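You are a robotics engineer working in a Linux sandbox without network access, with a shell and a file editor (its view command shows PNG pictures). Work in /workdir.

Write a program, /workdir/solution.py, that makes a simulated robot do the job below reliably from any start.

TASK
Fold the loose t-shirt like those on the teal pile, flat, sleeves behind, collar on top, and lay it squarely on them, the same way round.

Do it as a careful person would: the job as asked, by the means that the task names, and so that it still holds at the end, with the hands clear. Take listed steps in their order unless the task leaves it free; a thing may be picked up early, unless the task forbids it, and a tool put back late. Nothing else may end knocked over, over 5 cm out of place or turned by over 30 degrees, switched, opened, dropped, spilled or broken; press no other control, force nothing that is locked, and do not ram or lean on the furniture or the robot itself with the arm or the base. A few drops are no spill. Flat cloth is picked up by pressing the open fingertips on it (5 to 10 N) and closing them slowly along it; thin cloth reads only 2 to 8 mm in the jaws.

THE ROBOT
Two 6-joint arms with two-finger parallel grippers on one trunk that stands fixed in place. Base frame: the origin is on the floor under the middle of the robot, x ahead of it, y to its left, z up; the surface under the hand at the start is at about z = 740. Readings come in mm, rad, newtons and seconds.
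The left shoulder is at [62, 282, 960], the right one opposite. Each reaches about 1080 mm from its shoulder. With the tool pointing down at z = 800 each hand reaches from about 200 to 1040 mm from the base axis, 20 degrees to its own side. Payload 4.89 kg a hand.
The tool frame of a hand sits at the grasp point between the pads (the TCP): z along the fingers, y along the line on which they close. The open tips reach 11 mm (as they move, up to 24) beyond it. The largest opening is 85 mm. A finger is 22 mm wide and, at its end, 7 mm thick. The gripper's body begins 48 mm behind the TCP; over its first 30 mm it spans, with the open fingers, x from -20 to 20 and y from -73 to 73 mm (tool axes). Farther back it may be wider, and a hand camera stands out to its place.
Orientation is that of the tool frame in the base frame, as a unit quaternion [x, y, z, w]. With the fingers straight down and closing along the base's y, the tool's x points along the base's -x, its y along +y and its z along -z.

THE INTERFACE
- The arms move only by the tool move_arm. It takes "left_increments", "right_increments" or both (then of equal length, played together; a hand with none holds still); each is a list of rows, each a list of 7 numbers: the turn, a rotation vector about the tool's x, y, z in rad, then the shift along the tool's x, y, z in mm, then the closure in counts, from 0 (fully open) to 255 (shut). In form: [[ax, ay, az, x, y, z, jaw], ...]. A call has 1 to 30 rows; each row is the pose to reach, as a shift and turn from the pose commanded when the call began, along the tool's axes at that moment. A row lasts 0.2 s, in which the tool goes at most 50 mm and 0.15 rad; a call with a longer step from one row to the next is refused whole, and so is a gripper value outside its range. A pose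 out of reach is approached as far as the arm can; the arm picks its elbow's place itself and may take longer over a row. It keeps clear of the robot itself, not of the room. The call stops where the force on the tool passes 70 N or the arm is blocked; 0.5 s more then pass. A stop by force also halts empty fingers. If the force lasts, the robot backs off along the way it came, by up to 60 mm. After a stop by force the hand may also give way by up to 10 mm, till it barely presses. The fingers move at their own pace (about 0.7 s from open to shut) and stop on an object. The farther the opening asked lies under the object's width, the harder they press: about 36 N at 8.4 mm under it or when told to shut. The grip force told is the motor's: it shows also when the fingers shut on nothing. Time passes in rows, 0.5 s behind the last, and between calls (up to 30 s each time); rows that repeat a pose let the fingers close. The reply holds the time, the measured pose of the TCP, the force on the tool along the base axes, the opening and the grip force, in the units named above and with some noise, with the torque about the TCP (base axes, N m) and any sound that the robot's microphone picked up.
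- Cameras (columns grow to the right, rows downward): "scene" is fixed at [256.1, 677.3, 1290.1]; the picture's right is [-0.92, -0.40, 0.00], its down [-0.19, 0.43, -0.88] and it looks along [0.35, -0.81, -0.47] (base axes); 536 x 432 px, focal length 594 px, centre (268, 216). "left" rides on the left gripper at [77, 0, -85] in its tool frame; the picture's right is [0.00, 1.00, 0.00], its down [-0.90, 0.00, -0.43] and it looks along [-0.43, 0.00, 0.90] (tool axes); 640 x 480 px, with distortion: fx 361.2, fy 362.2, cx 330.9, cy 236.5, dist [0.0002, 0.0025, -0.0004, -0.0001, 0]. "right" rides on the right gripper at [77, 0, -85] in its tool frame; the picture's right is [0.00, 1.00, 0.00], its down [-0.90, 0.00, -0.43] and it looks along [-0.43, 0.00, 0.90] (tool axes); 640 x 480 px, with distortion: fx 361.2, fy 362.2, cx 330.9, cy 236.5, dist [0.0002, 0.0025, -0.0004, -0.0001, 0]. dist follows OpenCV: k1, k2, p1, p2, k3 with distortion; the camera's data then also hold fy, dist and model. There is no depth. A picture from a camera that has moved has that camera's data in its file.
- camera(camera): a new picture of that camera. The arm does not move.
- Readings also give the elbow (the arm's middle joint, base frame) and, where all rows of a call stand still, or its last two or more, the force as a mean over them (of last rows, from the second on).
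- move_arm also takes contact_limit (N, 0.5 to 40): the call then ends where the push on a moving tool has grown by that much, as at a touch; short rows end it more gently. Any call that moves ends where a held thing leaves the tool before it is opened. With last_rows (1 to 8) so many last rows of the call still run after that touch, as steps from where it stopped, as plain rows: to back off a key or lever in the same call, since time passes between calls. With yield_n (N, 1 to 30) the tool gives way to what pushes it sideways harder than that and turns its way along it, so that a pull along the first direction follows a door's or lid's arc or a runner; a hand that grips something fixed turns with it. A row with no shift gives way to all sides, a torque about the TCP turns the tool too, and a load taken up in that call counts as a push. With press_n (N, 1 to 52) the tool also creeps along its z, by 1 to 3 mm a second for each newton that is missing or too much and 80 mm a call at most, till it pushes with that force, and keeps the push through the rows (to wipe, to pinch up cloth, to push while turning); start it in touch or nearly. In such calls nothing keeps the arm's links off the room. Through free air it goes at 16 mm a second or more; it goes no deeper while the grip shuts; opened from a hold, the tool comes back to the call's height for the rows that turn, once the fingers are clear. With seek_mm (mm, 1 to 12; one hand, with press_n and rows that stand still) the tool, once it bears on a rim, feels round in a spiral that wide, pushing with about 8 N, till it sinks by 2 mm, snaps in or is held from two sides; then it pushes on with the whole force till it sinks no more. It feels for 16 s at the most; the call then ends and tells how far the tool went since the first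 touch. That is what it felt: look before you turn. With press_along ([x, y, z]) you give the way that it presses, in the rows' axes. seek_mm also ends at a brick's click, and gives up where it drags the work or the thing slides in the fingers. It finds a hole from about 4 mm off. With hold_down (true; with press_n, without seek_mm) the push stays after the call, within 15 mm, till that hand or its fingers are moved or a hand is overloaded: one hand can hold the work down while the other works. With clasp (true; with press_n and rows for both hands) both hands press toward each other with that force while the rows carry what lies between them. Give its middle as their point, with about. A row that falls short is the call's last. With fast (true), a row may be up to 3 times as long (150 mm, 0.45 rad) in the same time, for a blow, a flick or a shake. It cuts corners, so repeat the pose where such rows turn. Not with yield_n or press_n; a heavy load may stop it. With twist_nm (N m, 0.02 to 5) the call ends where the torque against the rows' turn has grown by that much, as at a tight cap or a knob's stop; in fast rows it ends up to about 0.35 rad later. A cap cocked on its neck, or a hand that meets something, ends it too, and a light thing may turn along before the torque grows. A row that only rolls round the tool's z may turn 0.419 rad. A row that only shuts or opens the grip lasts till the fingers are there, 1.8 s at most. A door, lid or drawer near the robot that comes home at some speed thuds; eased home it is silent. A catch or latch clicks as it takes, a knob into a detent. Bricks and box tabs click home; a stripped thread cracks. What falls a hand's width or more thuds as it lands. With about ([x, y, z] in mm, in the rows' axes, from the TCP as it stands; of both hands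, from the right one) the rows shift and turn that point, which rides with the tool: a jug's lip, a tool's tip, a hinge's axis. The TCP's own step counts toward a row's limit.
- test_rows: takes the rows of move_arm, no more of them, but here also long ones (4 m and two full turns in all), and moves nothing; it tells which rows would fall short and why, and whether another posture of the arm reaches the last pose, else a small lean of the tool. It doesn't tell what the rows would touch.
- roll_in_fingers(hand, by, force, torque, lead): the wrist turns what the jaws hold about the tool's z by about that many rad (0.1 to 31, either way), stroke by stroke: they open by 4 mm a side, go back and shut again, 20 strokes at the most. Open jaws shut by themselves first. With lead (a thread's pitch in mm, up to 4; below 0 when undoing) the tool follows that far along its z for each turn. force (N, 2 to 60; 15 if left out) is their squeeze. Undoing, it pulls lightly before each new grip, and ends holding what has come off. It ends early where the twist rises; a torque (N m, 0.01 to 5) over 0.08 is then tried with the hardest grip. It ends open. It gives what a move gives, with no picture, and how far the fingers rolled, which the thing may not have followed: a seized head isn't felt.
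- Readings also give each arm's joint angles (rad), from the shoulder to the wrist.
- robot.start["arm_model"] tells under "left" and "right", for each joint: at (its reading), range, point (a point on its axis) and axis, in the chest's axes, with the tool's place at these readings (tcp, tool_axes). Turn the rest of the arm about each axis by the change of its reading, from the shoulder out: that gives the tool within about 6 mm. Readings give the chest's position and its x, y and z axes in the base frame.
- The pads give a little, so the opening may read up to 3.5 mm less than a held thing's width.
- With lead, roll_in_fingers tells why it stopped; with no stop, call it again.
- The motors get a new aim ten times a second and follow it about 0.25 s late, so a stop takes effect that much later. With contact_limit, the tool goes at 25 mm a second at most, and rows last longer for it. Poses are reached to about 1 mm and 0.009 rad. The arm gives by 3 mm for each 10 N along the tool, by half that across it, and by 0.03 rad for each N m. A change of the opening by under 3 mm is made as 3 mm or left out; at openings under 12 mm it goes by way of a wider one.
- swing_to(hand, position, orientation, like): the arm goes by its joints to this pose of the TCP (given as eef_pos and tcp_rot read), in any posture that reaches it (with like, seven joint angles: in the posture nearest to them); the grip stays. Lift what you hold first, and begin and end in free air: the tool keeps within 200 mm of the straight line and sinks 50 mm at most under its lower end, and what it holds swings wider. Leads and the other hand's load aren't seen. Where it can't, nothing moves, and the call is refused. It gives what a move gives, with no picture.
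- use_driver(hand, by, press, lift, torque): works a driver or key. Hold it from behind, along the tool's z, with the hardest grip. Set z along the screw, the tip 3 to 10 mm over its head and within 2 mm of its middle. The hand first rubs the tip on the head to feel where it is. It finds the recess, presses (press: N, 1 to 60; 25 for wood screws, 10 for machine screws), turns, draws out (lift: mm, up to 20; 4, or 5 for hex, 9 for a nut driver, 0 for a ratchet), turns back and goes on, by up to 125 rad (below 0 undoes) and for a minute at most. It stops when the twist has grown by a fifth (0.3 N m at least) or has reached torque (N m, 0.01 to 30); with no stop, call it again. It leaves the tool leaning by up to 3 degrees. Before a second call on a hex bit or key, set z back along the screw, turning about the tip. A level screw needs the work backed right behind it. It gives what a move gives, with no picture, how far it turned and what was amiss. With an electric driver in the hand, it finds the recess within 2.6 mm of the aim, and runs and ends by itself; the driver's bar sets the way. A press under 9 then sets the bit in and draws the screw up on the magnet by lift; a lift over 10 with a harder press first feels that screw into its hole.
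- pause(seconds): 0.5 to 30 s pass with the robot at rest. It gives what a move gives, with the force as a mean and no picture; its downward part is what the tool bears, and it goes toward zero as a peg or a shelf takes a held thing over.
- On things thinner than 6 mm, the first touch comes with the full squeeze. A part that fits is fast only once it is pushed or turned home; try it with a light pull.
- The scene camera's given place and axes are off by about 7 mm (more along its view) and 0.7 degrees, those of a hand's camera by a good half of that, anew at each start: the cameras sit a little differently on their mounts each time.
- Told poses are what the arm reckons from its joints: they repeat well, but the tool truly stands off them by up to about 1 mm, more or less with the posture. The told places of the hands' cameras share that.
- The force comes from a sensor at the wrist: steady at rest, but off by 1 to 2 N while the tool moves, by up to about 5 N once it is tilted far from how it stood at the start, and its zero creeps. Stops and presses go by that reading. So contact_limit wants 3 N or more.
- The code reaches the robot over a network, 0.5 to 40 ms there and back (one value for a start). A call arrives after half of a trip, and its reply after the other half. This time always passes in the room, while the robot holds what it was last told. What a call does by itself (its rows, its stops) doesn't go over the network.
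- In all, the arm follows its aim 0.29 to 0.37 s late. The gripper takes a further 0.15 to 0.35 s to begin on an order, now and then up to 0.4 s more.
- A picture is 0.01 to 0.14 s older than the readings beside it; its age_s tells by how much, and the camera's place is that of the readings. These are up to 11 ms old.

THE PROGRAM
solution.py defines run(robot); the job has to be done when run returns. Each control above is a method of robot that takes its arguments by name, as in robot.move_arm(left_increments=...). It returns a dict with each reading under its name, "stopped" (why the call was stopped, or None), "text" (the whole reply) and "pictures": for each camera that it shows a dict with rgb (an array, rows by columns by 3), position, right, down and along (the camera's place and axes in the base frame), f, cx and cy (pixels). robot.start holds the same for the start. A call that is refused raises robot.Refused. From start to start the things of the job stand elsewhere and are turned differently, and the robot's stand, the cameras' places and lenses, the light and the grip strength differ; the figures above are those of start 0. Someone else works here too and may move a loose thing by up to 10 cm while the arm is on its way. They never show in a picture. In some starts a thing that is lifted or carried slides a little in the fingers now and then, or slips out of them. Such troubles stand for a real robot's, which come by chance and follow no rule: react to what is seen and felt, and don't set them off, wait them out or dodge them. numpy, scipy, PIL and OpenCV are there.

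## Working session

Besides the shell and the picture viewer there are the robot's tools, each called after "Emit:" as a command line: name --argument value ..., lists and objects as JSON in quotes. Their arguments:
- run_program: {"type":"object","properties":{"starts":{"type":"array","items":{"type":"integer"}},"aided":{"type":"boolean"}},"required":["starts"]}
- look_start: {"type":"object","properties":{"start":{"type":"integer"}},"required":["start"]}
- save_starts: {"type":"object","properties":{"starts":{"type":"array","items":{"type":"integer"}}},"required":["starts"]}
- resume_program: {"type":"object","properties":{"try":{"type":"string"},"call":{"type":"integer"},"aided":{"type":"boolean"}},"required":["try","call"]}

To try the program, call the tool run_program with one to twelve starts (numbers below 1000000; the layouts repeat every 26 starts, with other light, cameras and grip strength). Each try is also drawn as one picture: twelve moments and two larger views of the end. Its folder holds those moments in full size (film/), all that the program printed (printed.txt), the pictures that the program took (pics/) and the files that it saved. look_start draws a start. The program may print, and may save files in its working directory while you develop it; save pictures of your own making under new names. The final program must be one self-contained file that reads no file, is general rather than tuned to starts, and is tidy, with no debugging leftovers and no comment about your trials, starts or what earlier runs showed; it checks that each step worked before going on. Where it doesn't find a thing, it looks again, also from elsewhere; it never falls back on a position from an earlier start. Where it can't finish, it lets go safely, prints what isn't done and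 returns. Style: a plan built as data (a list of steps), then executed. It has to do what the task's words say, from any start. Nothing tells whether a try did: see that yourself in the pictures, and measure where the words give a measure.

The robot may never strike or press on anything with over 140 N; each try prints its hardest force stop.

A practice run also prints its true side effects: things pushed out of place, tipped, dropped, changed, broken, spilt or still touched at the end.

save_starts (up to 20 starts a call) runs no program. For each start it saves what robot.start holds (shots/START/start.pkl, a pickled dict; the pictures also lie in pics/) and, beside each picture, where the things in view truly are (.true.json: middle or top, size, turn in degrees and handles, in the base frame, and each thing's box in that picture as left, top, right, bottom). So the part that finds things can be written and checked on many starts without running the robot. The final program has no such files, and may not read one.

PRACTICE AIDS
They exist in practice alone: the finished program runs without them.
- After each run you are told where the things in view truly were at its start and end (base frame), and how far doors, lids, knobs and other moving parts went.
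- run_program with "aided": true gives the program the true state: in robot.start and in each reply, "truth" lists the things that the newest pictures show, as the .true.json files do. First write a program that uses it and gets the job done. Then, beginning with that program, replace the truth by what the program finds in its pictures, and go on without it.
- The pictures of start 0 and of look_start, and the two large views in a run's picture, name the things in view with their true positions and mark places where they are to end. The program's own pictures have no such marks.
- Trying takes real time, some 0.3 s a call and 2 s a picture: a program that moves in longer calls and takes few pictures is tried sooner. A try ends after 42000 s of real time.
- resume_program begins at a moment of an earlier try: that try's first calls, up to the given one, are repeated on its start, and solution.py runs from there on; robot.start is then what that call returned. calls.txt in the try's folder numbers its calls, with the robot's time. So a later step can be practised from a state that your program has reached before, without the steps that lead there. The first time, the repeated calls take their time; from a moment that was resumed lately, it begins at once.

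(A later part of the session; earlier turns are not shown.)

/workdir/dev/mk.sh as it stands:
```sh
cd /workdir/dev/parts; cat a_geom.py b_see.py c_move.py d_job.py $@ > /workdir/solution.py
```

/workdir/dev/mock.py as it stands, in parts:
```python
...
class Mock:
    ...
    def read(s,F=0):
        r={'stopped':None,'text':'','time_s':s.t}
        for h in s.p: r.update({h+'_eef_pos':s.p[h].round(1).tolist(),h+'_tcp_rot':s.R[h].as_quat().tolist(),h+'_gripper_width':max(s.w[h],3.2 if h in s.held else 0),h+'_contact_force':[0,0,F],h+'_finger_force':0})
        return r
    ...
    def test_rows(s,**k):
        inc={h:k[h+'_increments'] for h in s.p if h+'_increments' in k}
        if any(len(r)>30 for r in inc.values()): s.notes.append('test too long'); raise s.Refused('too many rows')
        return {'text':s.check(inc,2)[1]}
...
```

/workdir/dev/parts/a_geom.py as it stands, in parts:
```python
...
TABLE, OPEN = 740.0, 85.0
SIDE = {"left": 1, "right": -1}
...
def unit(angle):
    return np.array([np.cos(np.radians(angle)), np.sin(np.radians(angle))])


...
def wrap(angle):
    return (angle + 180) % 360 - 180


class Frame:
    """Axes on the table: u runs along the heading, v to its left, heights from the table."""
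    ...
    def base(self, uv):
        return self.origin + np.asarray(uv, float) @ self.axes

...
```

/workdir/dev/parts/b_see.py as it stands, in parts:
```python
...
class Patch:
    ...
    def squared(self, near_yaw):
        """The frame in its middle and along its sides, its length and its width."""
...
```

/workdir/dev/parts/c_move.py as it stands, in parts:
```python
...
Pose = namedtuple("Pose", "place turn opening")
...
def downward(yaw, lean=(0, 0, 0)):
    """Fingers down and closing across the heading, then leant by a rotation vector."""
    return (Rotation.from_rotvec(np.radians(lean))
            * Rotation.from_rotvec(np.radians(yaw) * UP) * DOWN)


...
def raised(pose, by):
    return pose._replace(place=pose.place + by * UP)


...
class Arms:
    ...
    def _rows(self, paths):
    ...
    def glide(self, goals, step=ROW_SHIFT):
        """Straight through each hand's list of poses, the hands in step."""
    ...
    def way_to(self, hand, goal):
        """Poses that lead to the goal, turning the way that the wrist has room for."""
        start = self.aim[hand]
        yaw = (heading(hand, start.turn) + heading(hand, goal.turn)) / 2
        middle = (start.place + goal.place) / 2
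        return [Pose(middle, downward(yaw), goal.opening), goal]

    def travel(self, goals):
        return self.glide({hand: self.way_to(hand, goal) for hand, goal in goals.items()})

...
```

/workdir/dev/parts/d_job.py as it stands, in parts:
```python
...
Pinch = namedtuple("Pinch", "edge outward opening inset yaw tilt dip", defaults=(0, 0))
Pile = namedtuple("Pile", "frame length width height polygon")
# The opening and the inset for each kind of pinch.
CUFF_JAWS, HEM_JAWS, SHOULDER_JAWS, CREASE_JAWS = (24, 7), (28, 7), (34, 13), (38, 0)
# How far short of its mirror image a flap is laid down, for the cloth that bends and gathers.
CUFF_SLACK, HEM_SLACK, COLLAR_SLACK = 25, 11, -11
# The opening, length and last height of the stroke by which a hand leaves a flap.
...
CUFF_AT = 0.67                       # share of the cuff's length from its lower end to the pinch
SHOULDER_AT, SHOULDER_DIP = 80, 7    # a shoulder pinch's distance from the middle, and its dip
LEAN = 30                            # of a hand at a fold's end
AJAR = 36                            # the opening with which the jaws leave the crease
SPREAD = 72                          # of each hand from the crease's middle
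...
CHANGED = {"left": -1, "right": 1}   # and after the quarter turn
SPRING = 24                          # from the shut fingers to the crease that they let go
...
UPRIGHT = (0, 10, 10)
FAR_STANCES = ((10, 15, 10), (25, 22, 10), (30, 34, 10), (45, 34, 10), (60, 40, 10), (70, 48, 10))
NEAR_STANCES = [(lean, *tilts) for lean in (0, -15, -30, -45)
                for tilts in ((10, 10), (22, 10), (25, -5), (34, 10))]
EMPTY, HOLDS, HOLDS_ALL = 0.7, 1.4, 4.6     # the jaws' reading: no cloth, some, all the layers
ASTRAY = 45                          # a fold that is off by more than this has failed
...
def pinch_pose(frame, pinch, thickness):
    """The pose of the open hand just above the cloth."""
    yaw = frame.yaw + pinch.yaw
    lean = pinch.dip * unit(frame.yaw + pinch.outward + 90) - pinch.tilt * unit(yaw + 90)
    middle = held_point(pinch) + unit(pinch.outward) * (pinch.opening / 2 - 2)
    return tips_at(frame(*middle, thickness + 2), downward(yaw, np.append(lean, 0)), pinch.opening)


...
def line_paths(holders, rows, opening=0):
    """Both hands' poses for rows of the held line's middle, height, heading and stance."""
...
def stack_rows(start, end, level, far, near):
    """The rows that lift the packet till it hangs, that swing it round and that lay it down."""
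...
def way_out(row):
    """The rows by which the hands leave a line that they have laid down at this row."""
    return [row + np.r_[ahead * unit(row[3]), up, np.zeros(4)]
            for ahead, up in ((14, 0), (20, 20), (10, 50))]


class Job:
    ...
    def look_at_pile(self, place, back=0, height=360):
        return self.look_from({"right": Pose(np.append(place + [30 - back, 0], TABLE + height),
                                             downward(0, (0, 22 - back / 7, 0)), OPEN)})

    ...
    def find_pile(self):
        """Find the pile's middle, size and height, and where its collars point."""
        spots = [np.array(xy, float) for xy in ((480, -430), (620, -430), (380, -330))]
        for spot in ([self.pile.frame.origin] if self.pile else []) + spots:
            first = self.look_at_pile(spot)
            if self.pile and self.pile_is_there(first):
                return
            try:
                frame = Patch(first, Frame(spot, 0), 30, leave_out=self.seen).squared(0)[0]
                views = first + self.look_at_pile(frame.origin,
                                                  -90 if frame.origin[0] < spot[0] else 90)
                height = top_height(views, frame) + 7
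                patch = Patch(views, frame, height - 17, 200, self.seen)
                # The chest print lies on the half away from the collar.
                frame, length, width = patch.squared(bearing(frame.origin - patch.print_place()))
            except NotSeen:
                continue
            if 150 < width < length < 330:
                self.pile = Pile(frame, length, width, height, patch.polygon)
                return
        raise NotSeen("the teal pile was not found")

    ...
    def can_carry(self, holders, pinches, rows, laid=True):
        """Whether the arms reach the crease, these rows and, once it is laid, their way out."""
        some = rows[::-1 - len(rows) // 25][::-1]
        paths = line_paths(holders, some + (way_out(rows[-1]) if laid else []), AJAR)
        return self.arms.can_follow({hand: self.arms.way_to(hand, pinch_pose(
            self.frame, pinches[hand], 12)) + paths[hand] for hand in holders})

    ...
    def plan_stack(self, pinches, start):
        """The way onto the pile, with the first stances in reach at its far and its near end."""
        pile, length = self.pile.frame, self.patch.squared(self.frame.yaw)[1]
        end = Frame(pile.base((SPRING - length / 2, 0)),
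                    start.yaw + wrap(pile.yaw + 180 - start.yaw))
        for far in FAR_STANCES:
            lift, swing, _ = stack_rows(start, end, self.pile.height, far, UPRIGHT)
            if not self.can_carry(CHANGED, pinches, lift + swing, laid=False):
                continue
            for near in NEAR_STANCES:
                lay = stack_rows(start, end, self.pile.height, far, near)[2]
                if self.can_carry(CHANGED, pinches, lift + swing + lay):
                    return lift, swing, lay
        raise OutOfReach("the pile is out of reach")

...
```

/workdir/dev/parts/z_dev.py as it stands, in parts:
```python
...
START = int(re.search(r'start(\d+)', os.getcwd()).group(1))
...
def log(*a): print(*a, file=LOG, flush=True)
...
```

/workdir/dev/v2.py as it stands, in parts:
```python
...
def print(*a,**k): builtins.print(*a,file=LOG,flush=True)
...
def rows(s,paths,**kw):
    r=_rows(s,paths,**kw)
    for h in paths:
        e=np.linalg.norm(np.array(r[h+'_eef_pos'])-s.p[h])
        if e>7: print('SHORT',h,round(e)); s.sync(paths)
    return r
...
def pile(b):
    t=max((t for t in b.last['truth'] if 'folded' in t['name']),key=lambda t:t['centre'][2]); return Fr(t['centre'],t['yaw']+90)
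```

```bash
cd /workdir; python3 - <<'E'
import re,glob,numpy as np
R=[]
for f in sorted(glob.glob('runs/01[4678]_start*/log.txt')+glob.glob('runs/02[012]_start*/log.txt')):
    L=open(f).read(); s=int(f.split('start')[1].split('/')[0])
    m=re.search(r'find the pile.*\n(?:.*mism.*\n|.*NOT.*\n)*.*\[([^\]]*)\]\s*\n',L); h=np.array(m.group(1).split(),float)
    n=re.findall(r'near \[(.*)\]',L); mv=re.findall(r'move 14 .*',L); fz=re.findall(r'Fz(\S+)',mv[-1]) if mv else []
    box=re.findall(r'box (.*) open',L); 
    cre=np.sort(np.array(eval(box[-1]))[:,0])[:2].mean() if box and 'check that' in L else np.nan
    R.append((h[2],f.split('/')[1],s%26,h[:2],n[-1] if n else '',fz,cre))
H=np.array([r[0] for r in R]); print(np.unique(H,return_counts=True))
for r in sorted(R,key=lambda r:(r[4],r[0])):
    if r[4] and (not r[4].startswith(' 0. 10') or r[0]<37 or r[0]>43): print(*r)
E
```

```text
(array([24., 28., 30., 32., 34., 36., 38., 40., 42., 44., 46., 48.]), array([ 1,  2,  1,  1,  4,  4,  9, 18, 23, 14,  6,  1]))
24.0 016_start444 2 [242.8 216.1]  0. 10. 10. [] nan
28.0 016_start503 9 [243.1 214.5]  0. 10. 10. [] nan
34.0 017_start529 9 [237.5 211.5]  0. 10. 10. ['1.2', '1.7'] nan
34.0 018_start548 2 [238.7 211.6]  0. 10. 10. ['1.5', '3.4'] -111.5
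44.0 017_start528 8 [233.7 208.7]  0. 10. 10. ['-0.8', '-0.2'] nan
44.0 018_start575 3 [231.8 207. ]  0. 10. 10. ['1.0', '0.4'] -119.5
44.0 018_start601 3 [233.3 208.5]  0. 10. 10. ['0.8', '0.2'] -114.0
44.0 018_start619 21 [234.9 207.2]  0. 10. 10. ['-0.3', '0.5'] -117.5
44.0 020_start639 15 [234.6 208.5]  0. 10. 10. ['0.8', '0.0'] -112.0
44.0 020_start679 3 [233.8 208.7]  0. 10. 10. ['0.1', '0.8'] -119.0
44.0 022_start876 18 [232.2 207. ]  0. 10. 10. ['-0.4', '0.1'] -117.0
44.0 022_start913 3 [232.8 208.6]  0. 10. 10. ['0.1', '0.8'] -111.5
44.0 022_start939 3 [233.6 210.1]  0. 10. 10. ['0.7', '1.0'] -113.5
46.0 016_start497 3 [231.7 205.6]  0. 10. 10. ['0.4', '0.6'] -116.0
46.0 017_start523 3 [231.6 207.1]  0. 10. 10. ['-0.1', '-0.2'] nan
46.0 017_start541 21 [234.  205.5]  0. 10. 10. ['0.8', '-1.2'] nan
46.0 020_start682 6 [231.8 207.1]  0. 10. 10. ['0.2', '0.7'] -118.5
42.0 014_start284 24 [237.5 210. ]  0. 22. 10. ['0.8', '1.1'] -111.0
42.0 020_start662 12 [234.7 211.5]  0. 22. 10. ['-0.1', '1.4'] -119.0
38.0 018_start598 0 [238.7 210. ]  0. 25. -5. ['2.6', '0.3'] -115.0
40.0 018_start572 0 [237.5 207.1]  0. 25. -5. ['-0.5', '1.4'] -119.5
42.0 022_start868 10 [240.  211.5]  0. 25. -5. ['-0.1', '-0.1'] nan
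28.0 018_start577 5 [246.2 213.1] -15.  10.  10. ['7.9', '13.0'] -125.5
34.0 017_start521 1 [243.9 213. ] -15.  10.  10. ['2.1', '2.3'] nan
36.0 017_start525 5 [239.7 210. ] -15.  10.  10. ['1.0', '1.8'] nan
36.0 017_start533 13 [244.  211.5] -15.  10.  10. ['4.2', '1.3'] nan
36.0 020_start681 5 [241.5 210. ] -15.  10.  10. ['3.1', '2.3'] -119.0
38.0 022_start993 5 [241. 210.] -15.  10.  10. ['0.4', '0.6'] -122.5
40.0 014_start230 22 [238.5 208.6] -15.  10.  10. ['1.8', '1.2'] -119.0
40.0 017_start520 0 [236.7 207.1] -15.  10.  10. ['-0.2', '0.4'] nan
40.0 018_start603 5 [238.8 208.6] -15.  10.  10. ['0.9', '1.2'] -117.5
40.0 020_start629 5 [239. 210.] -15.  10.  10. ['1.3', '0.5'] -119.5
40.0 020_start676 0 [238.3 210. ] -15.  10.  10. ['0.2', '0.3'] -120.0
42.0 014_start244 10 [240.2 211.5] -15.  10.  10. ['-0.2', '0.8'] -120.5
42.0 018_start546 0 [236.5 207.2] -15.  10.  10. ['0.1', '-0.2'] -119.0
42.0 018_start551 5 [238.  207.1] -15.  10.  10. ['1.1', '-0.2'] -125.5
44.0 016_start481 13 [238.3 205.5] -15.  10.  10. ['0.4', '1.3'] -118.0
46.0 022_start894 10 [240. 210.] -15.  10.  10. ['0.5', '0.4'] -120.5
48.0 020_start660 10 [236.3 208.5] -15.  10.  10. ['-0.6', '0.8'] -118.5
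30.0 016_start498 4 [248.8 213. ] -30.  10.  10. ['9.6', '10.9'] -128.5
32.0 022_start862 4 [245.  211.5] -30.  10.  10. ['7.6', '13.3'] -135.0
38.0 014_start233 25 [241.9 211.5] -30.  10.  10. ['0.9', '4.9'] -120.5
44.0 014_start264 4 [238.7 205.5] -30.  10.  10. ['0.9', '0.4'] -113.0
```

```bash
cd /workdir; ls dev; ls runs/022_start862/pics | grep png | head -14 | tr '\n' ' '; cat runs/022_start862/pics/010_right.json
```

```text
b_see_017.py
brief.py
cuffs.py
d_job_011.py
d_job_012.py
d_job_016.py
d_job_017.py
ends_017.txt
hover.py
kin.py
lib0.py
measure.py
mk.sh
mock.py
mockall.sh
near.py
ov.py
ov2.py
ov3.py
ov4.py
parts
pick.py
plotpath.py
reach2.py
sheet.py
sheet0.png
sheet14.png
sheet21.png
sheet7.png
sol_017.py
strip.py
t.png
t1.png
t2.png
test_see.py
three.py
tile.py
tops.py
trace.py
tw.py
two.py
v2.py
z_var_010.py
z_var_011.py
z_var_012.py
000_left.png 000_right.png 000_scene.png 002_left.png 003_right.png 006_left.png 007_right.png 008_right.png 010_right.png 013_right.png 014_right.png 018_left.png 019_right.png 030_left.png {"position": [470.6, -430.3, 1207.4], "right": [-0.0022, 1.0, -0.0009], "down": [0.9984, 0.0023, 0.0576], "along": [0.0576, -0.0008, -0.9984], "f": 361.2, "cx": 330.9, "cy": 236.5, "fy": 362.2, "dist": [0.0002, 0.0025, -0.0004, -0.0001, 0], "model": "radial", "age_s": 0.039}
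```

```bash
cd /workdir; cat > dev/ph.py <<'E'
import sys,glob,json,cv2,numpy as np,re
from scipy.spatial.transform import Rotation as Rot
g={}; exec(''.join(open('/workdir/dev/parts/'+f).read() for f in('a_geom.py','b_see.py','c_move.py','d_job.py')),g)
CAM=np.array([[0,1,0],[-.9027,0,-.4304],[-.4304,0,.9027]])
def view(f,mounts):
    h=f.split('_')[-1][:-4]; p=json.load(open(f[:-3]+'json')); p['rgb']=cv2.imread(f)[...,::-1]
    A=np.array([p['right'],p['down'],p['along']]); R=Rot.from_matrix(A.T@CAM)
    return g['View'](h,p,{h+'_gripper_width':85,h+'_tcp_rot':R.as_quat(),h+'_eef_pos':np.array(p['position'])-R.apply([77,0,-85])},mounts)
def load(d):
    m={h:np.zeros(6) for h in('left','right')}; fs=[f for f in sorted(glob.glob(d+'/pics/*.png')) if 'scene' not in f]
    V=[view(f,m) for f in fs[:10]]; return m,V,fs
if __name__=='__main__':
  for d in sys.argv[1:]:
    d='/workdir/runs/'+d; m,V,fs=load(d); fr,sc=g['locate_shirt'](V[:4]); fr,half,e=g['fit_shirt'](V[:6],fr,m)
    pv=[v for v,f in zip(V,fs) if v.hand=='right' and v.told_place[1]<-270 and v.told_place[2]>1150 and abs(v.told_axes.as_matrix()[1,0]-1)<.02][:2]
    F=g['Patch'](pv[:1],g['Frame']((480,-430),0),30,leave_out=fr.base(g['outline'](half))).squared(0)[0]
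    h=g['top_height'](pv,F)+7; keep=m['right'].copy(); m['right']=keep*0; h0=g['top_height'](pv,F)+7
    print(d[-12:],'h',h,'raw',h0,'mount',(keep*[1e3,1e3,1e3,1,1,1]).round(1),'err %.2f'%e,F.origin.round(),[v.told_place.round() for v in pv])
E
python3 dev/ph.py 022_start862 018_start577 016_start498 016_start444 016_start503 020_start660 022_start894 017_start523 022_start993 020_start629 020_start676 2>&1 | cut -c1-200
```

```text
022_start862 h 30.0 raw 30.0 mount [-7.5 -2.8 -1.4 -4.2 -0.7  2.8] err 1.04 [ 381. -396.] [array([ 471., -430., 1207.]), array([ 486., -396., 1212.])]
018_start577 h 28.0 raw 26.0 mount [-5.5 -1.6 -5.   1.3  1.5  6.2] err 0.96 [ 429. -450.] [array([ 468., -430., 1207.]), array([ 534., -449., 1212.])]
016_start498 h 30.0 raw 28.0 mount [-3.6  3.   6.5  0.   4.   0.7] err 1.08 [ 380. -398.] [array([ 470., -430., 1206.]), array([ 485., -398., 1213.])]
016_start444 h 24.0 raw 20.0 mount [-12.5  -7.   -3.   -2.4  -2.7  -2.4] err 0.84 [ 591. -381.] [array([ 470., -431., 1206.]), array([ 469., -381., 1195.])]
016_start503 h 28.0 raw 24.0 mount [-1.3  3.3  1.4 -2.2  2.2  7.4] err 0.81 [ 577. -393.] [array([ 469., -430., 1206.]), array([ 456., -393., 1195.])]
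020_start660 h 48.0 raw 50.0 mount [ 0.9 -1.7 -4.4  4.5  2.3  7.1] err 0.96 [ 406. -557.] [array([ 470., -431., 1207.]), array([ 512., -556., 1213.])]
022_start894 h 48.0 raw 44.0 mount [-0.5 -3.5 -0.8 -1.2  1.2 -6. ] err 1.04 [ 406. -559.] [array([ 471., -430., 1207.]), array([ 512., -559., 1212.])]
017_start523 h 46.0 raw 46.0 mount [-3.1 -3.3 -1.7 -1.3  3.5 -5. ] err 0.98 [ 496. -508.] [array([ 469., -430., 1206.]), array([ 373., -506., 1195.])]
022_start993 h 38.0 raw 34.0 mount [ 0.7 -0.7  2.4 -0.6 -0.5  6. ] err 0.81 [ 432. -451.] [array([ 470., -431., 1207.]), array([ 539., -451., 1212.])]
020_start629 h 40.0 raw 36.0 mount [-0.2 -2.5 -0.7 -3.2  1.2  6.2] err 0.80 [ 433. -448.] [array([ 471., -431., 1207.]), array([ 539., -448., 1212.])]
020_start676 h 40.0 raw 38.0 mount [ 1.4  4.5  0.1  2.7 -2.   4.4] err 0.85 [ 464. -439.] [array([ 470., -432., 1206.]), array([ 570., -439., 1212.])]
```

```bash
cd /workdir; python3 - <<'E' > dev/parts/z_probe.py
import re,glob,numpy as np
D={}
for f in sorted(glob.glob('runs/01[78]_start*/log.txt')+glob.glob('runs/02[02]_start*/log.txt')+glob.glob('runs/014_start233/log.txt')+glob.glob('runs/014_start230/log.txt')):
    L=open(f).read(); s=int(f.split('start')[1].split('/')[0])
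    if s not in (868,862,993,676,233,230,662,533): continue
    m=re.search(r'find the pile.*\n.*?\[([^\]]*)\] (\S+) \[([^\]]*)\]',L); a=re.findall(r"at \[([^\]]*)\] (\S+)",L.split('lay the shirt')[0])[-1]
    D[s%26]=([*map(float,m.group(1).split())],float(m.group(2)),[*map(float,m.group(3).split())],[*map(float,a[0].split())],float(a[1]))
print('D =',D)
print('''
def probe(job):
    arms = job.arms; po, py, dims, fo, fy = D[START % 26]
    job.pile = Pile(Frame(po, py), *dims, None); job.frame = Frame(fo, fy)
    pinches = {hand: Pinch((118, side * SPREAD), 0, 38, 0, -90 * side, tilt=10) for hand, side in CHANGED.items()}
    start = Frame(job.frame.base((82, 0)), fy); pile = job.pile.frame
    arms.travel({hand: Pose(Frame(fo, 0)(0, side * 140, 330), downward(-90 * side), OPEN) for hand, side in SIDE.items()})
    job.look_at_pile(pile.origin)
    end = Frame(pile.base((SPRING - 120, 0)), start.yaw + wrap(pile.yaw + 180 - start.yaw))
    far = {10: (30, 34, 10), 12: (25, 22, 10)}.get(START % 26, (10, 15, 10))
    for near in [(0, 10, 10), (0, 22, 10), (0, 25, -5), (0, 34, 10)] + [(l, 10, 10) for l in range(-4, -40, -4)]:
        lift, swing, lay = stack_rows(start, end, dims[2], far, near); rows = lift + swing + lay
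        some = rows[::-1 - len(rows) // 25][::-1]
        paths = line_paths(CHANGED, some + way_out(rows[-1]), AJAR)
        r = job.robot.test_rows(**arms._rows({hand: arms.way_to(hand, pinch_pose(job.frame, pinches[hand], 12)) + paths[hand] for hand in CHANGED}))
        log(near, len(some) + 5, r['text'].replace('\\n', ' '))
    log({k: v for k, v in r.items() if k != 'pictures'})
PLAN = [('probe', probe, ())]''')
E
head -c 700 dev/parts/z_probe.py; sh dev/mk.sh z_dev.py z_probe.py; python3 dev/mock.py 10; cut -c1-100 /tmp/m/000_start10/log.txt
```

```text
D = {22: ([432.2, -419.7], 25.5, [238.5, 208.6, 40.0], [505.3, 171.4], 102.2), 25: ([403.4, -457.6], 0.1, [241.9, 211.5, 38.0], [480.7, 135.7], 101.7), 13: ([365.0, -280.9], -8.1, [244.0, 211.5, 36.0], [554.6, -8.3], -102.4), 12: ([533.3, -490.7], 29.8, [234.7, 211.5, 42.0], [506.2, 189.5], 99.2), 0: ([463.9, -439.1], 23.3, [238.3, 210.0, 40.0], [467.2, -69.7], -102.1), 4: ([378.5, -395.0], 7.1, [245.0, 211.5, 32.0], [442.5, -64.8], -104.6), 10: ([405.8, -562.6], -1.4, [240.0, 211.5, 42.0], [433.8, 65.7], 99.9), 5: ([431.7, -451.3], 12.3, [241.0, 210.0, 38.0], [468.3, 134.1], 102.8)}

def probe(job):
    arms = job.arms; po, py, dims, fo, fy = D[START % 26]
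    job.pile = Pile(Frame(po, py),10 t=6 [-201.  190.] [301. 759.] []
(0, 10, 10) 23 short row 19 arms (-13, 'w1', 'upper')
(0, 22, 10) 23 short row 20 arms (-10, 'w2', 'upper')
(0, 25, -5) 23 short row 20 arms (-5, 'w2', 'sh')
(0, 34, 10) 23 short row 20 arms (-1, 'w2', 'sh')
(-4, 10, 10) 23 short row 20 arms (-9, 'w1', 'upper')
(-8, 10, 10) 23 every row is in reach
(-12, 10, 10) 23 every row is in reach
(-16, 10, 10) 23 left short row 19 reach 10
(-20, 10, 10) 23 left short row 19 reach 19
(-24, 10, 10) 23 left short row 18 reach 26
(-28, 10, 10) 23 left short row 18 reach 57
(-32, 10, 10) 23 left short row 18 reach 18
(-36, 10, 10) 23 left short row 18 reach 46
{'text': 'left short row 18 reach 46'}
```

Emit:
run_program --starts '[868,862,993,676,233,230,662,533]' --aided true

```text
start 868: the program ran to its end; ended at 7 s after 16 calls; force stops 0; side effects: none; picture: runs/023_start868/film.png
truly, at the start (base frame, mm): teal t-shirt middle [482.0, -89.0, 742.0], its own corners (two of the hem, then the upper outer ends) [[219.0, -267.0, 742.0], [226.0, 98.0, 742.0], [614.0, 183.0, 743.0], [604.0, -366.0, 743.0]], the middle of its top edge [706.0, -93.0, 742.0], 100% lying open; folded teal t-shirt middle [404.0, -559.0, 771.0], turned -92.0 degrees; folded teal t-shirt middle [413.0, -557.0, 750.0], turned -94.0 degrees
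truly, at the end (base frame, mm): teal t-shirt middle [482.0, -89.0, 742.0], its own corners (two of the hem, then the upper outer ends) [[219.0, -267.0, 742.0], [226.0, 98.0, 742.0], [614.0, 183.0, 743.0], [604.0, -366.0, 743.0]], the middle of its top edge [706.0, -93.0, 742.0], 100% lying open; folded teal t-shirt middle [404.0, -559.0, 771.0], turned -92.0 degrees; folded teal t-shirt middle [413.0, -557.0, 750.0], turned -94.0 degrees

start 862: the program ran to its end; ended at 7 s after 16 calls; force stops 0; side effects: none; picture: runs/023_start862/film.png
truly, at the start (base frame, mm): teal t-shirt middle [490.0, 96.0, 742.0], its own corners (two of the hem, then the upper outer ends) [[239.0, -99.0, 742.0], [222.0, 265.0, 742.0], [604.0, 376.0, 743.0], [630.0, -172.0, 743.0]], the middle of its top edge [714.0, 106.0, 742.0], 100% lying open; folded teal t-shirt middle [380.0, -396.0, 771.0], turned -83.0 degrees; folded teal t-shirt middle [392.0, -386.0, 750.0], turned -86.0 degrees
truly, at the end (base frame, mm): teal t-shirt middle [490.0, 96.0, 742.0], its own corners (two of the hem, then the upper outer ends) [[239.0, -99.0, 742.0], [222.0, 265.0, 742.0], [604.0, 376.0, 743.0], [630.0, -172.0, 743.0]], the middle of its top edge [714.0, 106.0, 742.0], 100% lying open; folded teal t-shirt middle [380.0, -396.0, 771.0], turned -83.0 degrees; folded teal t-shirt middle [392.0, -386.0, 750.0], turned -86.0 degrees

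start 993: the program ran to its end; ended at 7 s after 16 calls; force stops 0; side effects: none; picture: runs/023_start993/film.png
truly, at the start (base frame, mm): teal t-shirt middle [547.0, -29.0, 742.0], its own corners (two of the hem, then the upper outer ends) [[271.0, -186.0, 742.0], [306.0, 177.0, 742.0], [699.0, 232.0, 743.0], [647.0, -314.0, 743.0]], the middle of its top edge [770.0, -50.0, 742.0], 100% lying open; folded teal t-shirt middle [431.0, -449.0, 771.0], turned -78.0 degrees; folded teal t-shirt middle [442.0, -436.0, 750.0], turned -80.0 degrees
truly, at the end (base frame, mm): teal t-shirt middle [547.0, -29.0, 742.0], its own corners (two of the hem, then the upper outer ends) [[271.0, -186.0, 742.0], [306.0, 177.0, 742.0], [699.0, 232.0, 743.0], [647.0, -314.0, 743.0]], the middle of its top edge [770.0, -50.0, 742.0], 100% lying open; folded teal t-shirt middle [431.0, -449.0, 771.0], turned -78.0 degrees; folded teal t-shirt middle [442.0, -436.0, 750.0], turned -80.0 degrees

start 676: the program ran to its end; ended at 7 s after 16 calls; force stops 0; side effects: none; picture: runs/023_start676/film.png
truly, at the start (base frame, mm): teal t-shirt middle [540.0, 104.0, 742.0], its own corners (two of the hem, then the upper outer ends) [[310.0, -115.0, 742.0], [256.0, 246.0, 742.0], [625.0, 394.0, 743.0], [706.0, -149.0, 743.0]], the middle of its top edge [761.0, 136.0, 742.0], 100% lying open; folded teal t-shirt middle [463.0, -438.0, 771.0], turned -67.0 degrees; folded teal t-shirt middle [470.0, -428.0, 750.0], turned -69.0 degrees
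truly, at the end (base frame, mm): teal t-shirt middle [540.0, 104.0, 742.0], its own corners (two of the hem, then the upper outer ends) [[310.0, -115.0, 742.0], [256.0, 246.0, 742.0], [625.0, 394.0, 743.0], [706.0, -149.0, 743.0]], the middle of its top edge [761.0, 136.0, 742.0], 100% lying open; folded teal t-shirt middle [463.0, -438.0, 771.0], turned -67.0 degrees; folded teal t-shirt middle [470.0, -428.0, 750.0], turned -69.0 degrees

start 233: the program ran to its end; ended at 7 s after 16 calls; force stops 0; side effects: none; picture: runs/023_start233/film.png
truly, at the start (base frame, mm): teal t-shirt middle [507.0, -13.0, 742.0], its own corners (two of the hem, then the upper outer ends) [[276.0, -232.0, 742.0], [224.0, 129.0, 742.0], [593.0, 276.0, 743.0], [672.0, -267.0, 743.0]], the middle of its top edge [729.0, 19.0, 742.0], 100% lying open; folded teal t-shirt middle [403.0, -457.0, 771.0], turned -90.0 degrees; folded teal t-shirt middle [412.0, -453.0, 750.0], turned -92.0 degrees
truly, at the end (base frame, mm): teal t-shirt middle [507.0, -13.0, 742.0], its own corners (two of the hem, then the upper outer ends) [[276.0, -232.0, 742.0], [224.0, 129.0, 742.0], [593.0, 276.0, 743.0], [672.0, -267.0, 743.0]], the middle of its top edge [729.0, 19.0, 742.0], 100% lying open; folded teal t-shirt middle [403.0, -457.0, 771.0], turned -90.0 degrees; folded teal t-shirt middle [412.0, -453.0, 750.0], turned -92.0 degrees

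start 230: the program ran to its end; ended at 7 s after 16 calls; force stops 0; side effects: none; picture: runs/023_start230/film.png
truly, at the start (base frame, mm): teal t-shirt middle [569.0, 25.0, 742.0], its own corners (two of the hem, then the upper outer ends) [[324.0, -177.0, 742.0], [296.0, 187.0, 742.0], [674.0, 308.0, 743.0], [717.0, -239.0, 743.0]], the middle of its top edge [792.0, 42.0, 742.0], 100% lying open; folded teal t-shirt middle [431.0, -419.0, 771.0], turned -64.0 degrees; folded teal t-shirt middle [439.0, -410.0, 750.0], turned -67.0 degrees
truly, at the end (base frame, mm): teal t-shirt middle [569.0, 25.0, 742.0], its own corners (two of the hem, then the upper outer ends) [[324.0, -177.0, 742.0], [296.0, 187.0, 742.0], [674.0, 308.0, 743.0], [717.0, -239.0, 743.0]], the middle of its top edge [792.0, 42.0, 742.0], 100% lying open; folded teal t-shirt middle [431.0, -419.0, 771.0], turned -64.0 degrees; folded teal t-shirt middle [439.0, -410.0, 750.0], turned -67.0 degrees

start 662: the program ran to its end; ended at 8 s after 16 calls; force stops 0; side effects: none; picture: runs/023_start662/film.png
truly, at the start (base frame, mm): teal t-shirt middle [595.0, 33.0, 742.0], its own corners (two of the hem, then the upper outer ends) [[336.0, -150.0, 742.0], [335.0, 215.0, 742.0], [721.0, 308.0, 743.0], [723.0, -241.0, 743.0]], the middle of its top edge [819.0, 34.0, 742.0], 100% lying open; folded teal t-shirt middle [534.0, -488.0, 771.0], turned -60.0 degrees; folded teal t-shirt middle [540.0, -480.0, 750.0], turned -62.0 degrees
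truly, at the end (base frame, mm): teal t-shirt middle [595.0, 33.0, 742.0], its own corners (two of the hem, then the upper outer ends) [[336.0, -150.0, 742.0], [335.0, 215.0, 742.0], [721.0, 308.0, 743.0], [723.0, -241.0, 743.0]], the middle of its top edge [819.0, 34.0, 742.0], 100% lying open; folded teal t-shirt middle [534.0, -488.0, 771.0], turned -60.0 degrees; folded teal t-shirt middle [540.0, -480.0, 750.0], turned -62.0 degrees

start 533: the program ran to its end; ended at 6 s after 16 calls; force stops 0; side effects: none; picture: runs/023_start533/film.png
truly, at the start (base frame, mm): teal t-shirt middle [531.0, 143.0, 742.0], its own corners (two of the hem, then the upper outer ends) [[280.0, -51.0, 742.0], [263.0, 314.0, 742.0], [645.0, 423.0, 743.0], [670.0, -125.0, 743.0]], the middle of its top edge [755.0, 154.0, 742.0], 100% lying open; folded teal t-shirt middle [365.0, -282.0, 771.0], turned -98.0 degrees; folded teal t-shirt middle [374.0, -286.0, 750.0], turned -100.0 degrees
truly, at the end (base frame, mm): teal t-shirt middle [531.0, 143.0, 742.0], its own corners (two of the hem, then the upper outer ends) [[280.0, -51.0, 742.0], [263.0, 314.0, 742.0], [645.0, 423.0, 743.0], [670.0, -125.0, 743.0]], the middle of its top edge [755.0, 154.0, 742.0], 100% lying open; folded teal t-shirt middle [365.0, -282.0, 771.0], turned -98.0 degrees; folded teal t-shirt middle [374.0, -286.0, 750.0], turned -100.0 degrees
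```

```bash
cd /workdir; cut -c1-520 runs/023_start868/log.txt; for s in 862 993 676 233 230 662 533; do echo == $s L$((s%26)); sed 's/hand would fall short//g; s/the arm would meet the other arm/ARM/g; s/another posture.*//' runs/023_start$s/log.txt | cut -c1-120 | head -13; done
```

```text
(0, 10, 10) 23 left hand would fall short: row 19, 20, 21, 22, 23 (row 19: the arm would meet the other arm; short by 31.0 mm and 0.07 rad; another posture of the arm reaches the last pose) right hand would fall short: row 23 (row 23: the arm would meet the other arm; short by 12.0 mm and 0.0 rad; another posture of the arm reaches the last pose)
(0, 22, 10) 23 left hand would fall short: row 19, 20, 21, 22, 23 (row 19: the arm would meet the other arm; short by 22.0 mm and 0.035 rad; another posture of the arm reaches the last pose) right hand would fall short: row 22, 23 (row 22: the arm would meet the other arm; short by 4.0 mm and 0.0 rad; another posture of the arm reaches the last pose)
(0, 25, -5) 23 left hand would fall short: row 19, 20, 21, 22, 23 (row 19: the arm would meet the other arm; short by 14.0 mm and 0.017 rad; another posture of the arm reaches the last pose)
(0, 34, 10) 23 left hand would fall short: row 21, 22, 23 (row 21: the arm would meet the other arm; short by 13.0 mm and 0.0 rad; another posture of the arm reaches the last pose) right hand would fall short: row 23 (row 23: the arm would meet the other arm; short by 22.0 mm and 0.0 rad; another posture of the arm reaches the last pose)
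(-4, 10, 10) 23 left hand would fall short: row 19, 20, 21 (row 19: the arm would meet the other arm; short by 4.0 mm and 0.017 rad; another posture of the arm reaches the last pose) right hand would fall short: row 20 (row 20: the arm would meet the other arm; short by 35.0 mm and 0.052 rad; another posture of the arm reaches the last pose)
(-8, 10, 10) 23 left hand would fall short: row 20, 21, 22 (row 20: the arm would meet the other arm; short by 15.0 mm and 0.035 rad; another posture of the arm reaches the last pose) right hand would fall short: row 21 (row 21: the arm would meet the other arm; short by 8.0 mm and 0.0 rad; another posture of the arm reaches the last pose)
(-12, 10, 10) 23 every row is in reach
(-16, 10, 10) 23 left hand would fall short: row 23 (row 23: joint 3 at its end (1 is at the shoulder); short by 11.0 mm and 0.0 rad; no clear posture reaches the last pose from here; it does with the tool turned by [-0.506, 0.017, 0.14] rad about the base axes)
(-20, 10, 10) 23 left hand would fall short: row 20, 23 (row 20: joint 3 at its end (1 is at the shoulder); short by 22.0 mm and 0.07 rad; no clear posture reaches the last pose from here; it does with the tool turned by [-0.332, -0.349, 0.192] rad about the base axes)
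(-24, 10, 10) 23 left hand would fall short: row 19, 20, 21, 22, 23 (row 19: joint 3 at its end (1 is at the shoulder); short by 8.0 mm and 0.035 rad; no clear posture reaches the last pose from here; it does with the tool turned by [-0.314, -0.349, 0.209] rad about the base axes)
(-28, 10, 10) 23 left hand would fall short: row 19, 20, 21, 22, 23 (row 19: joint 3 at its end (1 is at the shoulder); short by 28.0 mm and 0.105 rad; no clear posture reaches the last pose from here; it does with the tool turned by [-0.297, -0.349, 0.227] rad about the base axes)
(-32, 10, 10) 23 left hand would fall short: row 19, 20, 21, 22, 23 (row 19: joint 3 at its end (1 is at the shoulder); short by 46.0 mm and 0.192 rad; no clear posture reaches the last pose from here; it does with the tool turned by [-0.297, -0.367, 0.244] rad about the base axes)
(-36, 10, 10) 23 left hand would fall short: row 19, 20, 21, 22, 23 (row 19: joint 3 at its end (1 is at the shoulder); short by 57.0 mm and 0.244 rad; no clear posture reaches the last pose from here; it does with the tool turned by [-0.262, -0.367, 0.262] rad about the base axes)
{'stopped': None, 'text': 'left hand would fall short: row 19, 20, 21, 22, 23 (row 19: joint 3 at its end (1 is at the shoulder); short by 57.0 mm and 0.244 rad; no clear posture reaches the last pose from here; it does with the tool turned by [-0.262, -0.367, 0.262] rad about the base axes)', 'left hand would fall short': 'row 19, 20, 21, 22, 23 (row 19: joint 3 at its end (1 is at the shoulder); short by 57.0 mm and 0.244 rad; no clear posture reaches the last pose from here; it does with the tool turned by [-0.2
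== 862 L4
(0, 10, 10) 25 left : row 20, 21 (row 20: ARM; short by 11.0 mm and 0.0 rad; 
(0, 22, 10) 25 left : row 20, 21 (row 20: ARM; short by 9.0 mm and 0.0 rad; 
(0, 25, -5) 25 left : row 21, 22 (row 21: ARM; short by 38.0 mm and 0.035 rad; 
(0, 34, 10) 25 left : row 20, 21, 23, 24, 25 (row 20: ARM; short by 4.0 mm and 0.0 rad; 
(-4, 10, 10) 25 left : row 21, 22 (row 21: ARM; short by 45.0 mm and 0.035 rad; 
(-8, 10, 10) 25 left : row 21, 22 (row 21: ARM; short by 25.0 mm and 0.017 rad; 
(-12, 10, 10) 25 left : row 22 (row 22: ARM; short by 13.0 mm and 0.017 rad; 
(-16, 10, 10) 25 every row is in reach
(-20, 10, 10) 25 left : row 24, 25 (row 24: ARM; short by 18.0 mm and 0.0 rad; 
(-24, 10, 10) 25 left : row 24, 25 (row 24: ARM; short by 7.0 mm and 0.0 rad; 
(-28, 10, 10) 25 every row is in reach
(-32, 10, 10) 25 every row is in reach
(-36, 10, 10) 25 every row is in reach
== 993 L5
(0, 10, 10) 22 left : row 19, 20, 21 (row 19: ARM; short by 4.0 mm and 0.0 rad; 
(0, 22, 10) 22 left : row 20, 21, 22 (row 20: ARM; short by 5.0 mm and 0.0 rad; 
(0, 25, -5) 22 left : row 21, 22 (row 21: ARM; short by 9.0 mm and 0.0 rad; 
(0, 34, 10) 22 left : row 21, 22 (row 21: ARM; short by 21.0 mm and 0.0 rad; 
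(-4, 10, 10) 22 every row is in reach
(-8, 10, 10) 22 every row is in reach
(-12, 10, 10) 22 every row is in reach
(-16, 10, 10) 22 every row is in reach
(-20, 10, 10) 22 every row is in reach
(-24, 10, 10) 22 every row is in reach
(-28, 10, 10) 22 every row is in reach
(-32, 10, 10) 22 every row is in reach
(-36, 10, 10) 22 every row is in reach
== 676 L0
(0, 10, 10) 25 left : row 23, 24 (row 23: ARM; short by 4.0 mm and 0.0 rad; 
(0, 22, 10) 25 left : row 23, 24 (row 23: ARM; short by 4.0 mm and 0.0 rad; 
(0, 25, -5) 25 left : row 24 (row 24: ARM; short by 13.0 mm and 0.0 rad; 
(0, 34, 10) 25 left : row 24 (row 24: ARM; short by 19.0 mm and 0.0 rad; 
(-4, 10, 10) 25 every row is in reach
(-8, 10, 10) 25 every row is in reach
(-12, 10, 10) 25 every row is in reach
(-16, 10, 10) 25 every row is in reach
(-20, 10, 10) 25 every row is in reach
(-24, 10, 10) 25 every row is in reach
(-28, 10, 10) 25 every row is in reach
(-32, 10, 10) 25 every row is in reach
(-36, 10, 10) 25 every row is in reach
== 233 L25
(0, 10, 10) 23 left : row 20 (row 20: ARM; short by 24.0 mm and 0.017 rad; 
(0, 22, 10) 23 left : row 20 (row 20: ARM; short by 24.0 mm and 0.017 rad; 
(0, 25, -5) 23 left : row 21, 22 (row 21: ARM; short by 10.0 mm and 0.0 rad; 
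(0, 34, 10) 23 left : row 21, 22, 23 (row 21: ARM; short by 13.0 mm and 0.0 rad; 
(-4, 10, 10) 23 left : row 21 (row 21: ARM; short by 8.0 mm and 0.0 rad; 
(-8, 10, 10) 23 left : row 21, 22 (row 21: ARM; short by 7.0 mm and 0.0 rad; 
(-12, 10, 10) 23 left : row 22, 23 (row 22: ARM; short by 16.0 mm and 0.0 rad; 
(-16, 10, 10) 23 every row is in reach
(-20, 10, 10) 23 every row is in reach
(-24, 10, 10) 23 every row is in reach
(-28, 10, 10) 23 every row is in reach
(-32, 10, 10) 23 every row is in reach
(-36, 10, 10) 23 every row is in reach
== 230 L22
(0, 10, 10) 22 left : row 19, 20 (row 19: ARM; short by 19.0 mm and 0.017 rad; 
(0, 22, 10) 22 left : row 19, 20 (row 19: ARM; short by 22.0 mm and 0.017 rad; 
(0, 25, -5) 22 left : row 19, 20 (row 19: ARM; short by 13.0 mm and 0.017 rad; 
(0, 34, 10) 22 left : row 19, 20 (row 19: ARM; short by 26.0 mm and 0.035 rad; 
(-4, 10, 10) 22 left : row 20, 21 (row 20: ARM; short by 8.0 mm and 0.0 rad; 
(-8, 10, 10) 22 every row is in reach
(-12, 10, 10) 22 every row is in reach
(-16, 10, 10) 22 every row is in reach
(-20, 10, 10) 22 every row is in reach
(-24, 10, 10) 22 every row is in reach
(-28, 10, 10) 22 every row is in reach
(-32, 10, 10) 22 every row is in reach
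(-36, 10, 10) 22 every row is in reach
== 662 L12
(0, 10, 10) 23 left : row 23 (row 23: joint 3 at its end (1 is at the shoulder); short by 11.0 mm and 0.0 rad; no clear 
(0, 22, 10) 23 every row is in reach
(0, 25, -5) 23 every row is in reach
(0, 34, 10) 23 every row is in reach
(-4, 10, 10) 23 every row is in reach
(-8, 10, 10) 23 every row is in reach
(-12, 10, 10) 23 every row is in reach
(-16, 10, 10) 23 every row is in reach
(-20, 10, 10) 23 every row is in reach
(-24, 10, 10) 23 every row is in reach
(-28, 10, 10) 23 every row is in reach
(-32, 10, 10) 23 every row is in reach
(-36, 10, 10) 23 every row is in reach
== 533 L13
(0, 10, 10) 27 right : row 23, 24, 25, 26, 27 (row 23: the arm would meet the robot's body; short by 24.0 mm and 0.017 r
(0, 22, 10) 27 right : row 23, 24, 25, 26, 27 (row 23: the arm would meet the robot's body; short by 24.0 mm and 0.017 r
(0, 25, -5) 27 right : row 23, 24, 25, 26 (row 23: the arm would meet the robot's body; short by 6.0 mm and 0.0 rad; 
(0, 34, 10) 27 right : row 23, 24, 25, 26, 27 (row 23: the arm would meet the robot's body; short by 24.0 mm and 0.017 r
(-4, 10, 10) 27 right : row 23, 24, 25, 26, 27 (row 23: the arm would meet the robot's body; short by 7.0 mm and 0.0 rad
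(-8, 10, 10) 27 right : row 24, 25, 26, 27 (row 24: the arm would meet the robot's body; short by 12.0 mm and 0.017 rad;
(-12, 10, 10) 27 right : row 25, 26, 27 (row 25: the arm would meet the robot's body; short by 4.0 mm and 0.0 rad; no cl
(-16, 10, 10) 27 every row is in reach
(-20, 10, 10) 27 every row is in reach
(-24, 10, 10) 27 every row is in reach
(-28, 10, 10) 27 every row is in reach
(-32, 10, 10) 27 every row is in reach
(-36, 10, 10) 27 every row is in reach
```

```bash
cd /workdir; cp dev/parts/d_job.py dev/d_job_022.py; python3 - <<'E'
p='dev/parts/d_job.py'; s=open(p).read()
def rep(a,b):
    global s
    assert s.count(a)==1,a
    s=s.replace(a,b)
rep("(24, 7), (28, 7), (34, 13), (38, 0)","(26, 6), (28, 7), (40, 7), (38, 0)")
rep("25, 11, -11","25, 11, -16")
rep("SHOULDER_AT, SHOULDER_DIP = 80, 7 ","SHOULDER_AT, SHOULDER_DIP = 80, 6 ")
rep('''FAR_STANCES = ((10, 15, 10), (25, 22, 10), (30, 34, 10), (45, 34, 10), (60, 40, 10), (70, 48, 10))
NEAR_STANCES = [(lean, *tilts) for lean in (0, -15, -30, -45)
                for tilts in ((10, 10), (22, 10), (25, -5), (34, 10))]
''','''FAR_STANCES = ((10, 15, 10), (22, 15, 10), (25, 22, 10), (32, 15, 10), (42, 15, 10), (30, 34, 10),
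               (53, 15, 10), (45, 34, 10), (65, 18, 10), (60, 40, 10), (70, 48, 10))
NEAR_STANCES = [(lean, *tilts) for lean in range(0, -45, -6)
                for tilts in ((10, 10), (22, 10), (32, 4))]
SPARE_LEAN = 6                       # a near stance should still be in reach with this much less
''')
rep('''    return [row + np.r_[ahead * unit(row[3]), up, np.zeros(4)]
            for ahead, up in ((14, 0), (20, 20), (10, 50))]
''','''    dip = AJAR / 2 * abs(np.sin(np.radians(row[4])))
    return [row + np.r_[ahead * unit(row[3]), up, np.zeros(4)]
            for ahead, up in ((14, dip), (20, 20 + dip), (10, 50))]
''')
rep('''                views = first + self.look_at_pile(frame.origin,
                                                  -90 if frame.origin[0] < spot[0] else 90)
''','''                views = self.look_at_pile(frame.origin, 70) + self.look_at_pile(frame.origin, -70)
''')
rep('''        some = rows[::-1 - len(rows) // 25][::-1]
''','''        some = rows[:-12:len(rows) // 13 + 1] + rows[-12:]
''')
rep('''            for near in NEAR_STANCES:
                lay = stack_rows(start, end, self.pile.height, far, near)[2]
                if self.can_carry(CHANGED, pinches, lift + swing + lay):
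                    return lift, swing, lay
''','''            for spare, (lean, *tilts) in product((SPARE_LEAN, 0), NEAR_STANCES):
                lays = [stack_rows(start, end, self.pile.height, far, (lean + less, *tilts))[2]
                        for less in (spare, 0)]
                if all(self.can_carry(CHANGED, pinches, lift + swing + lay) for lay in lays):
                    return lift, swing, lays[-1]
''')
open(p,'w').write(s)
E
python3 - <<'E' > dev/parts/z_probe.py
import re,glob,numpy as np
D={}
for f in sorted(glob.glob('runs/01[4678]_start*/log.txt')+glob.glob('runs/02[02]_start*/log.txt')):
    L=open(f).read(); s=int(f.split('start')[1].split('/')[0])
    if '# far' not in L: continue
    a=re.findall(r"at \[([^\]]*)\] (\S+)",L.split('lay the shirt')[0])
    if a: D[s%26]=([*map(float,a[-1][0].split())],float(a[-1][1]))
print('D =',D)
print('''
def probe(job):
    arms = job.arms; fo, fy = D[START % 26]
    job.frame = Frame(fo, fy)
    pinches = {hand: Pinch((118, side * SPREAD), 0, 38, 0, -90 * side, tilt=10) for hand, side in CHANGED.items()}
    start = Frame(job.frame.base((82, 0)), fy)
    arms.travel({hand: Pose(Frame(fo, 0)(0, side * 140, 330), downward(-90 * side), OPEN) for hand, side in SIDE.items()})
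    job.look_at_pile(job.pile.frame.origin)
    class P:
        def squared(s, y): return None, 240
    job.patch = P()
    lift, swing, lay = job.plan_stack(pinches, start)
    ok = [arms.travel({hand: raised(pinch_pose(job.frame, pinches[hand], 12), 60) for hand in pinches})]
    for rows in (lift[3:], swing, lay, way_out(lay[-1]), lay[6:3:-1]): ok.append(arms.glide(line_paths(CHANGED, rows, 10)))
    log('RESULT', ok)
PLAN = PLAN[:2] + [('probe', probe, ())]''')
E
head -1 dev/parts/z_probe.py | cut -c1-900; sh dev/mk.sh z_dev.py z_probe.py; python3 dev/mock.py 10,4,13; cut -c1-100 /tmp/m/000_start10/log.txt | tail -22
```

```text
D = {22: ([505.3, 171.4], 102.2), 25: ([480.7, 135.7], 101.7), 7: ([532.6, 146.3], 102.5), 10: ([460.2, 56.6], 98.9), 4: ([442.5, -64.8], -104.6), 24: ([429.5, 193.1], 99.4), 6: ([448.0, 178.3], 101.2), 11: ([451.1, -17.9], -103.7), 23: ([598.7, 14.5], -104.8), 8: ([522.8, -45.5], -95.5), 20: ([541.7, 10.2], -103.9), 2: ([611.7, -24.6], -102.6), 12: ([506.2, 189.5], 99.2), 13: ([554.6, -8.3], -102.4), 3: ([447.4, 122.9], 101.8), 9: ([575.6, -42.1], -101.4), 0: ([467.2, -69.7], -102.1), 1: ([507.5, -65.9], -100.3), 5: ([468.3, 134.1], 102.8), 15: ([420.4, -52.1], -103.1), 17: ([527.3, -84.8], -101.6), 21: ([469.3, -105.5], -103.8), 18: ([470.9, -89.2], -103.3)}
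10 t=34 [-201.  190.] [301. 759.] []
4 t=33 [-104.  181.] [411. 749.] []
13 t=34 [-184.  187.] [349. 748.] []
find the shirt t=0.0  
   [221.  -84.1] -1.1 [  0.  184.  293.1 184.  278.9 221.  386.3 287.9 458.8 161.9 501.   53.2 490.9
   real 2
find the pile t=5.0  
   [ 403.8 -558.8] -2.1 [237.1 207.   44. ]
   real 1
   no: left short row 11 reach 17
   no: left short row 13 reach 26
   no: left short row 15 reach 20
   no: left short row 14 reach 27
   no: left short row 16 reach 25
   no: short row 18 arms (-11, 'w1', 'upper')
   no: short row 19 arms (-4, 'w2', 'upper')
   no: short row 21 arms (-6, 'w2', 'sh')
   no: short row 19 arms (-2, 'w1', 'upper')
   no: short row 22 arms (-2, 'w2', 'upper')
   no: short row 23 arms (-1, 'w2', 'sh')
   no: short row 24 arms (-9, 'w1', 'upper')
   # far [30. 34. 10.] near [-12.  22.  10.]
RESULT [True, True, True, True, True, True]
```

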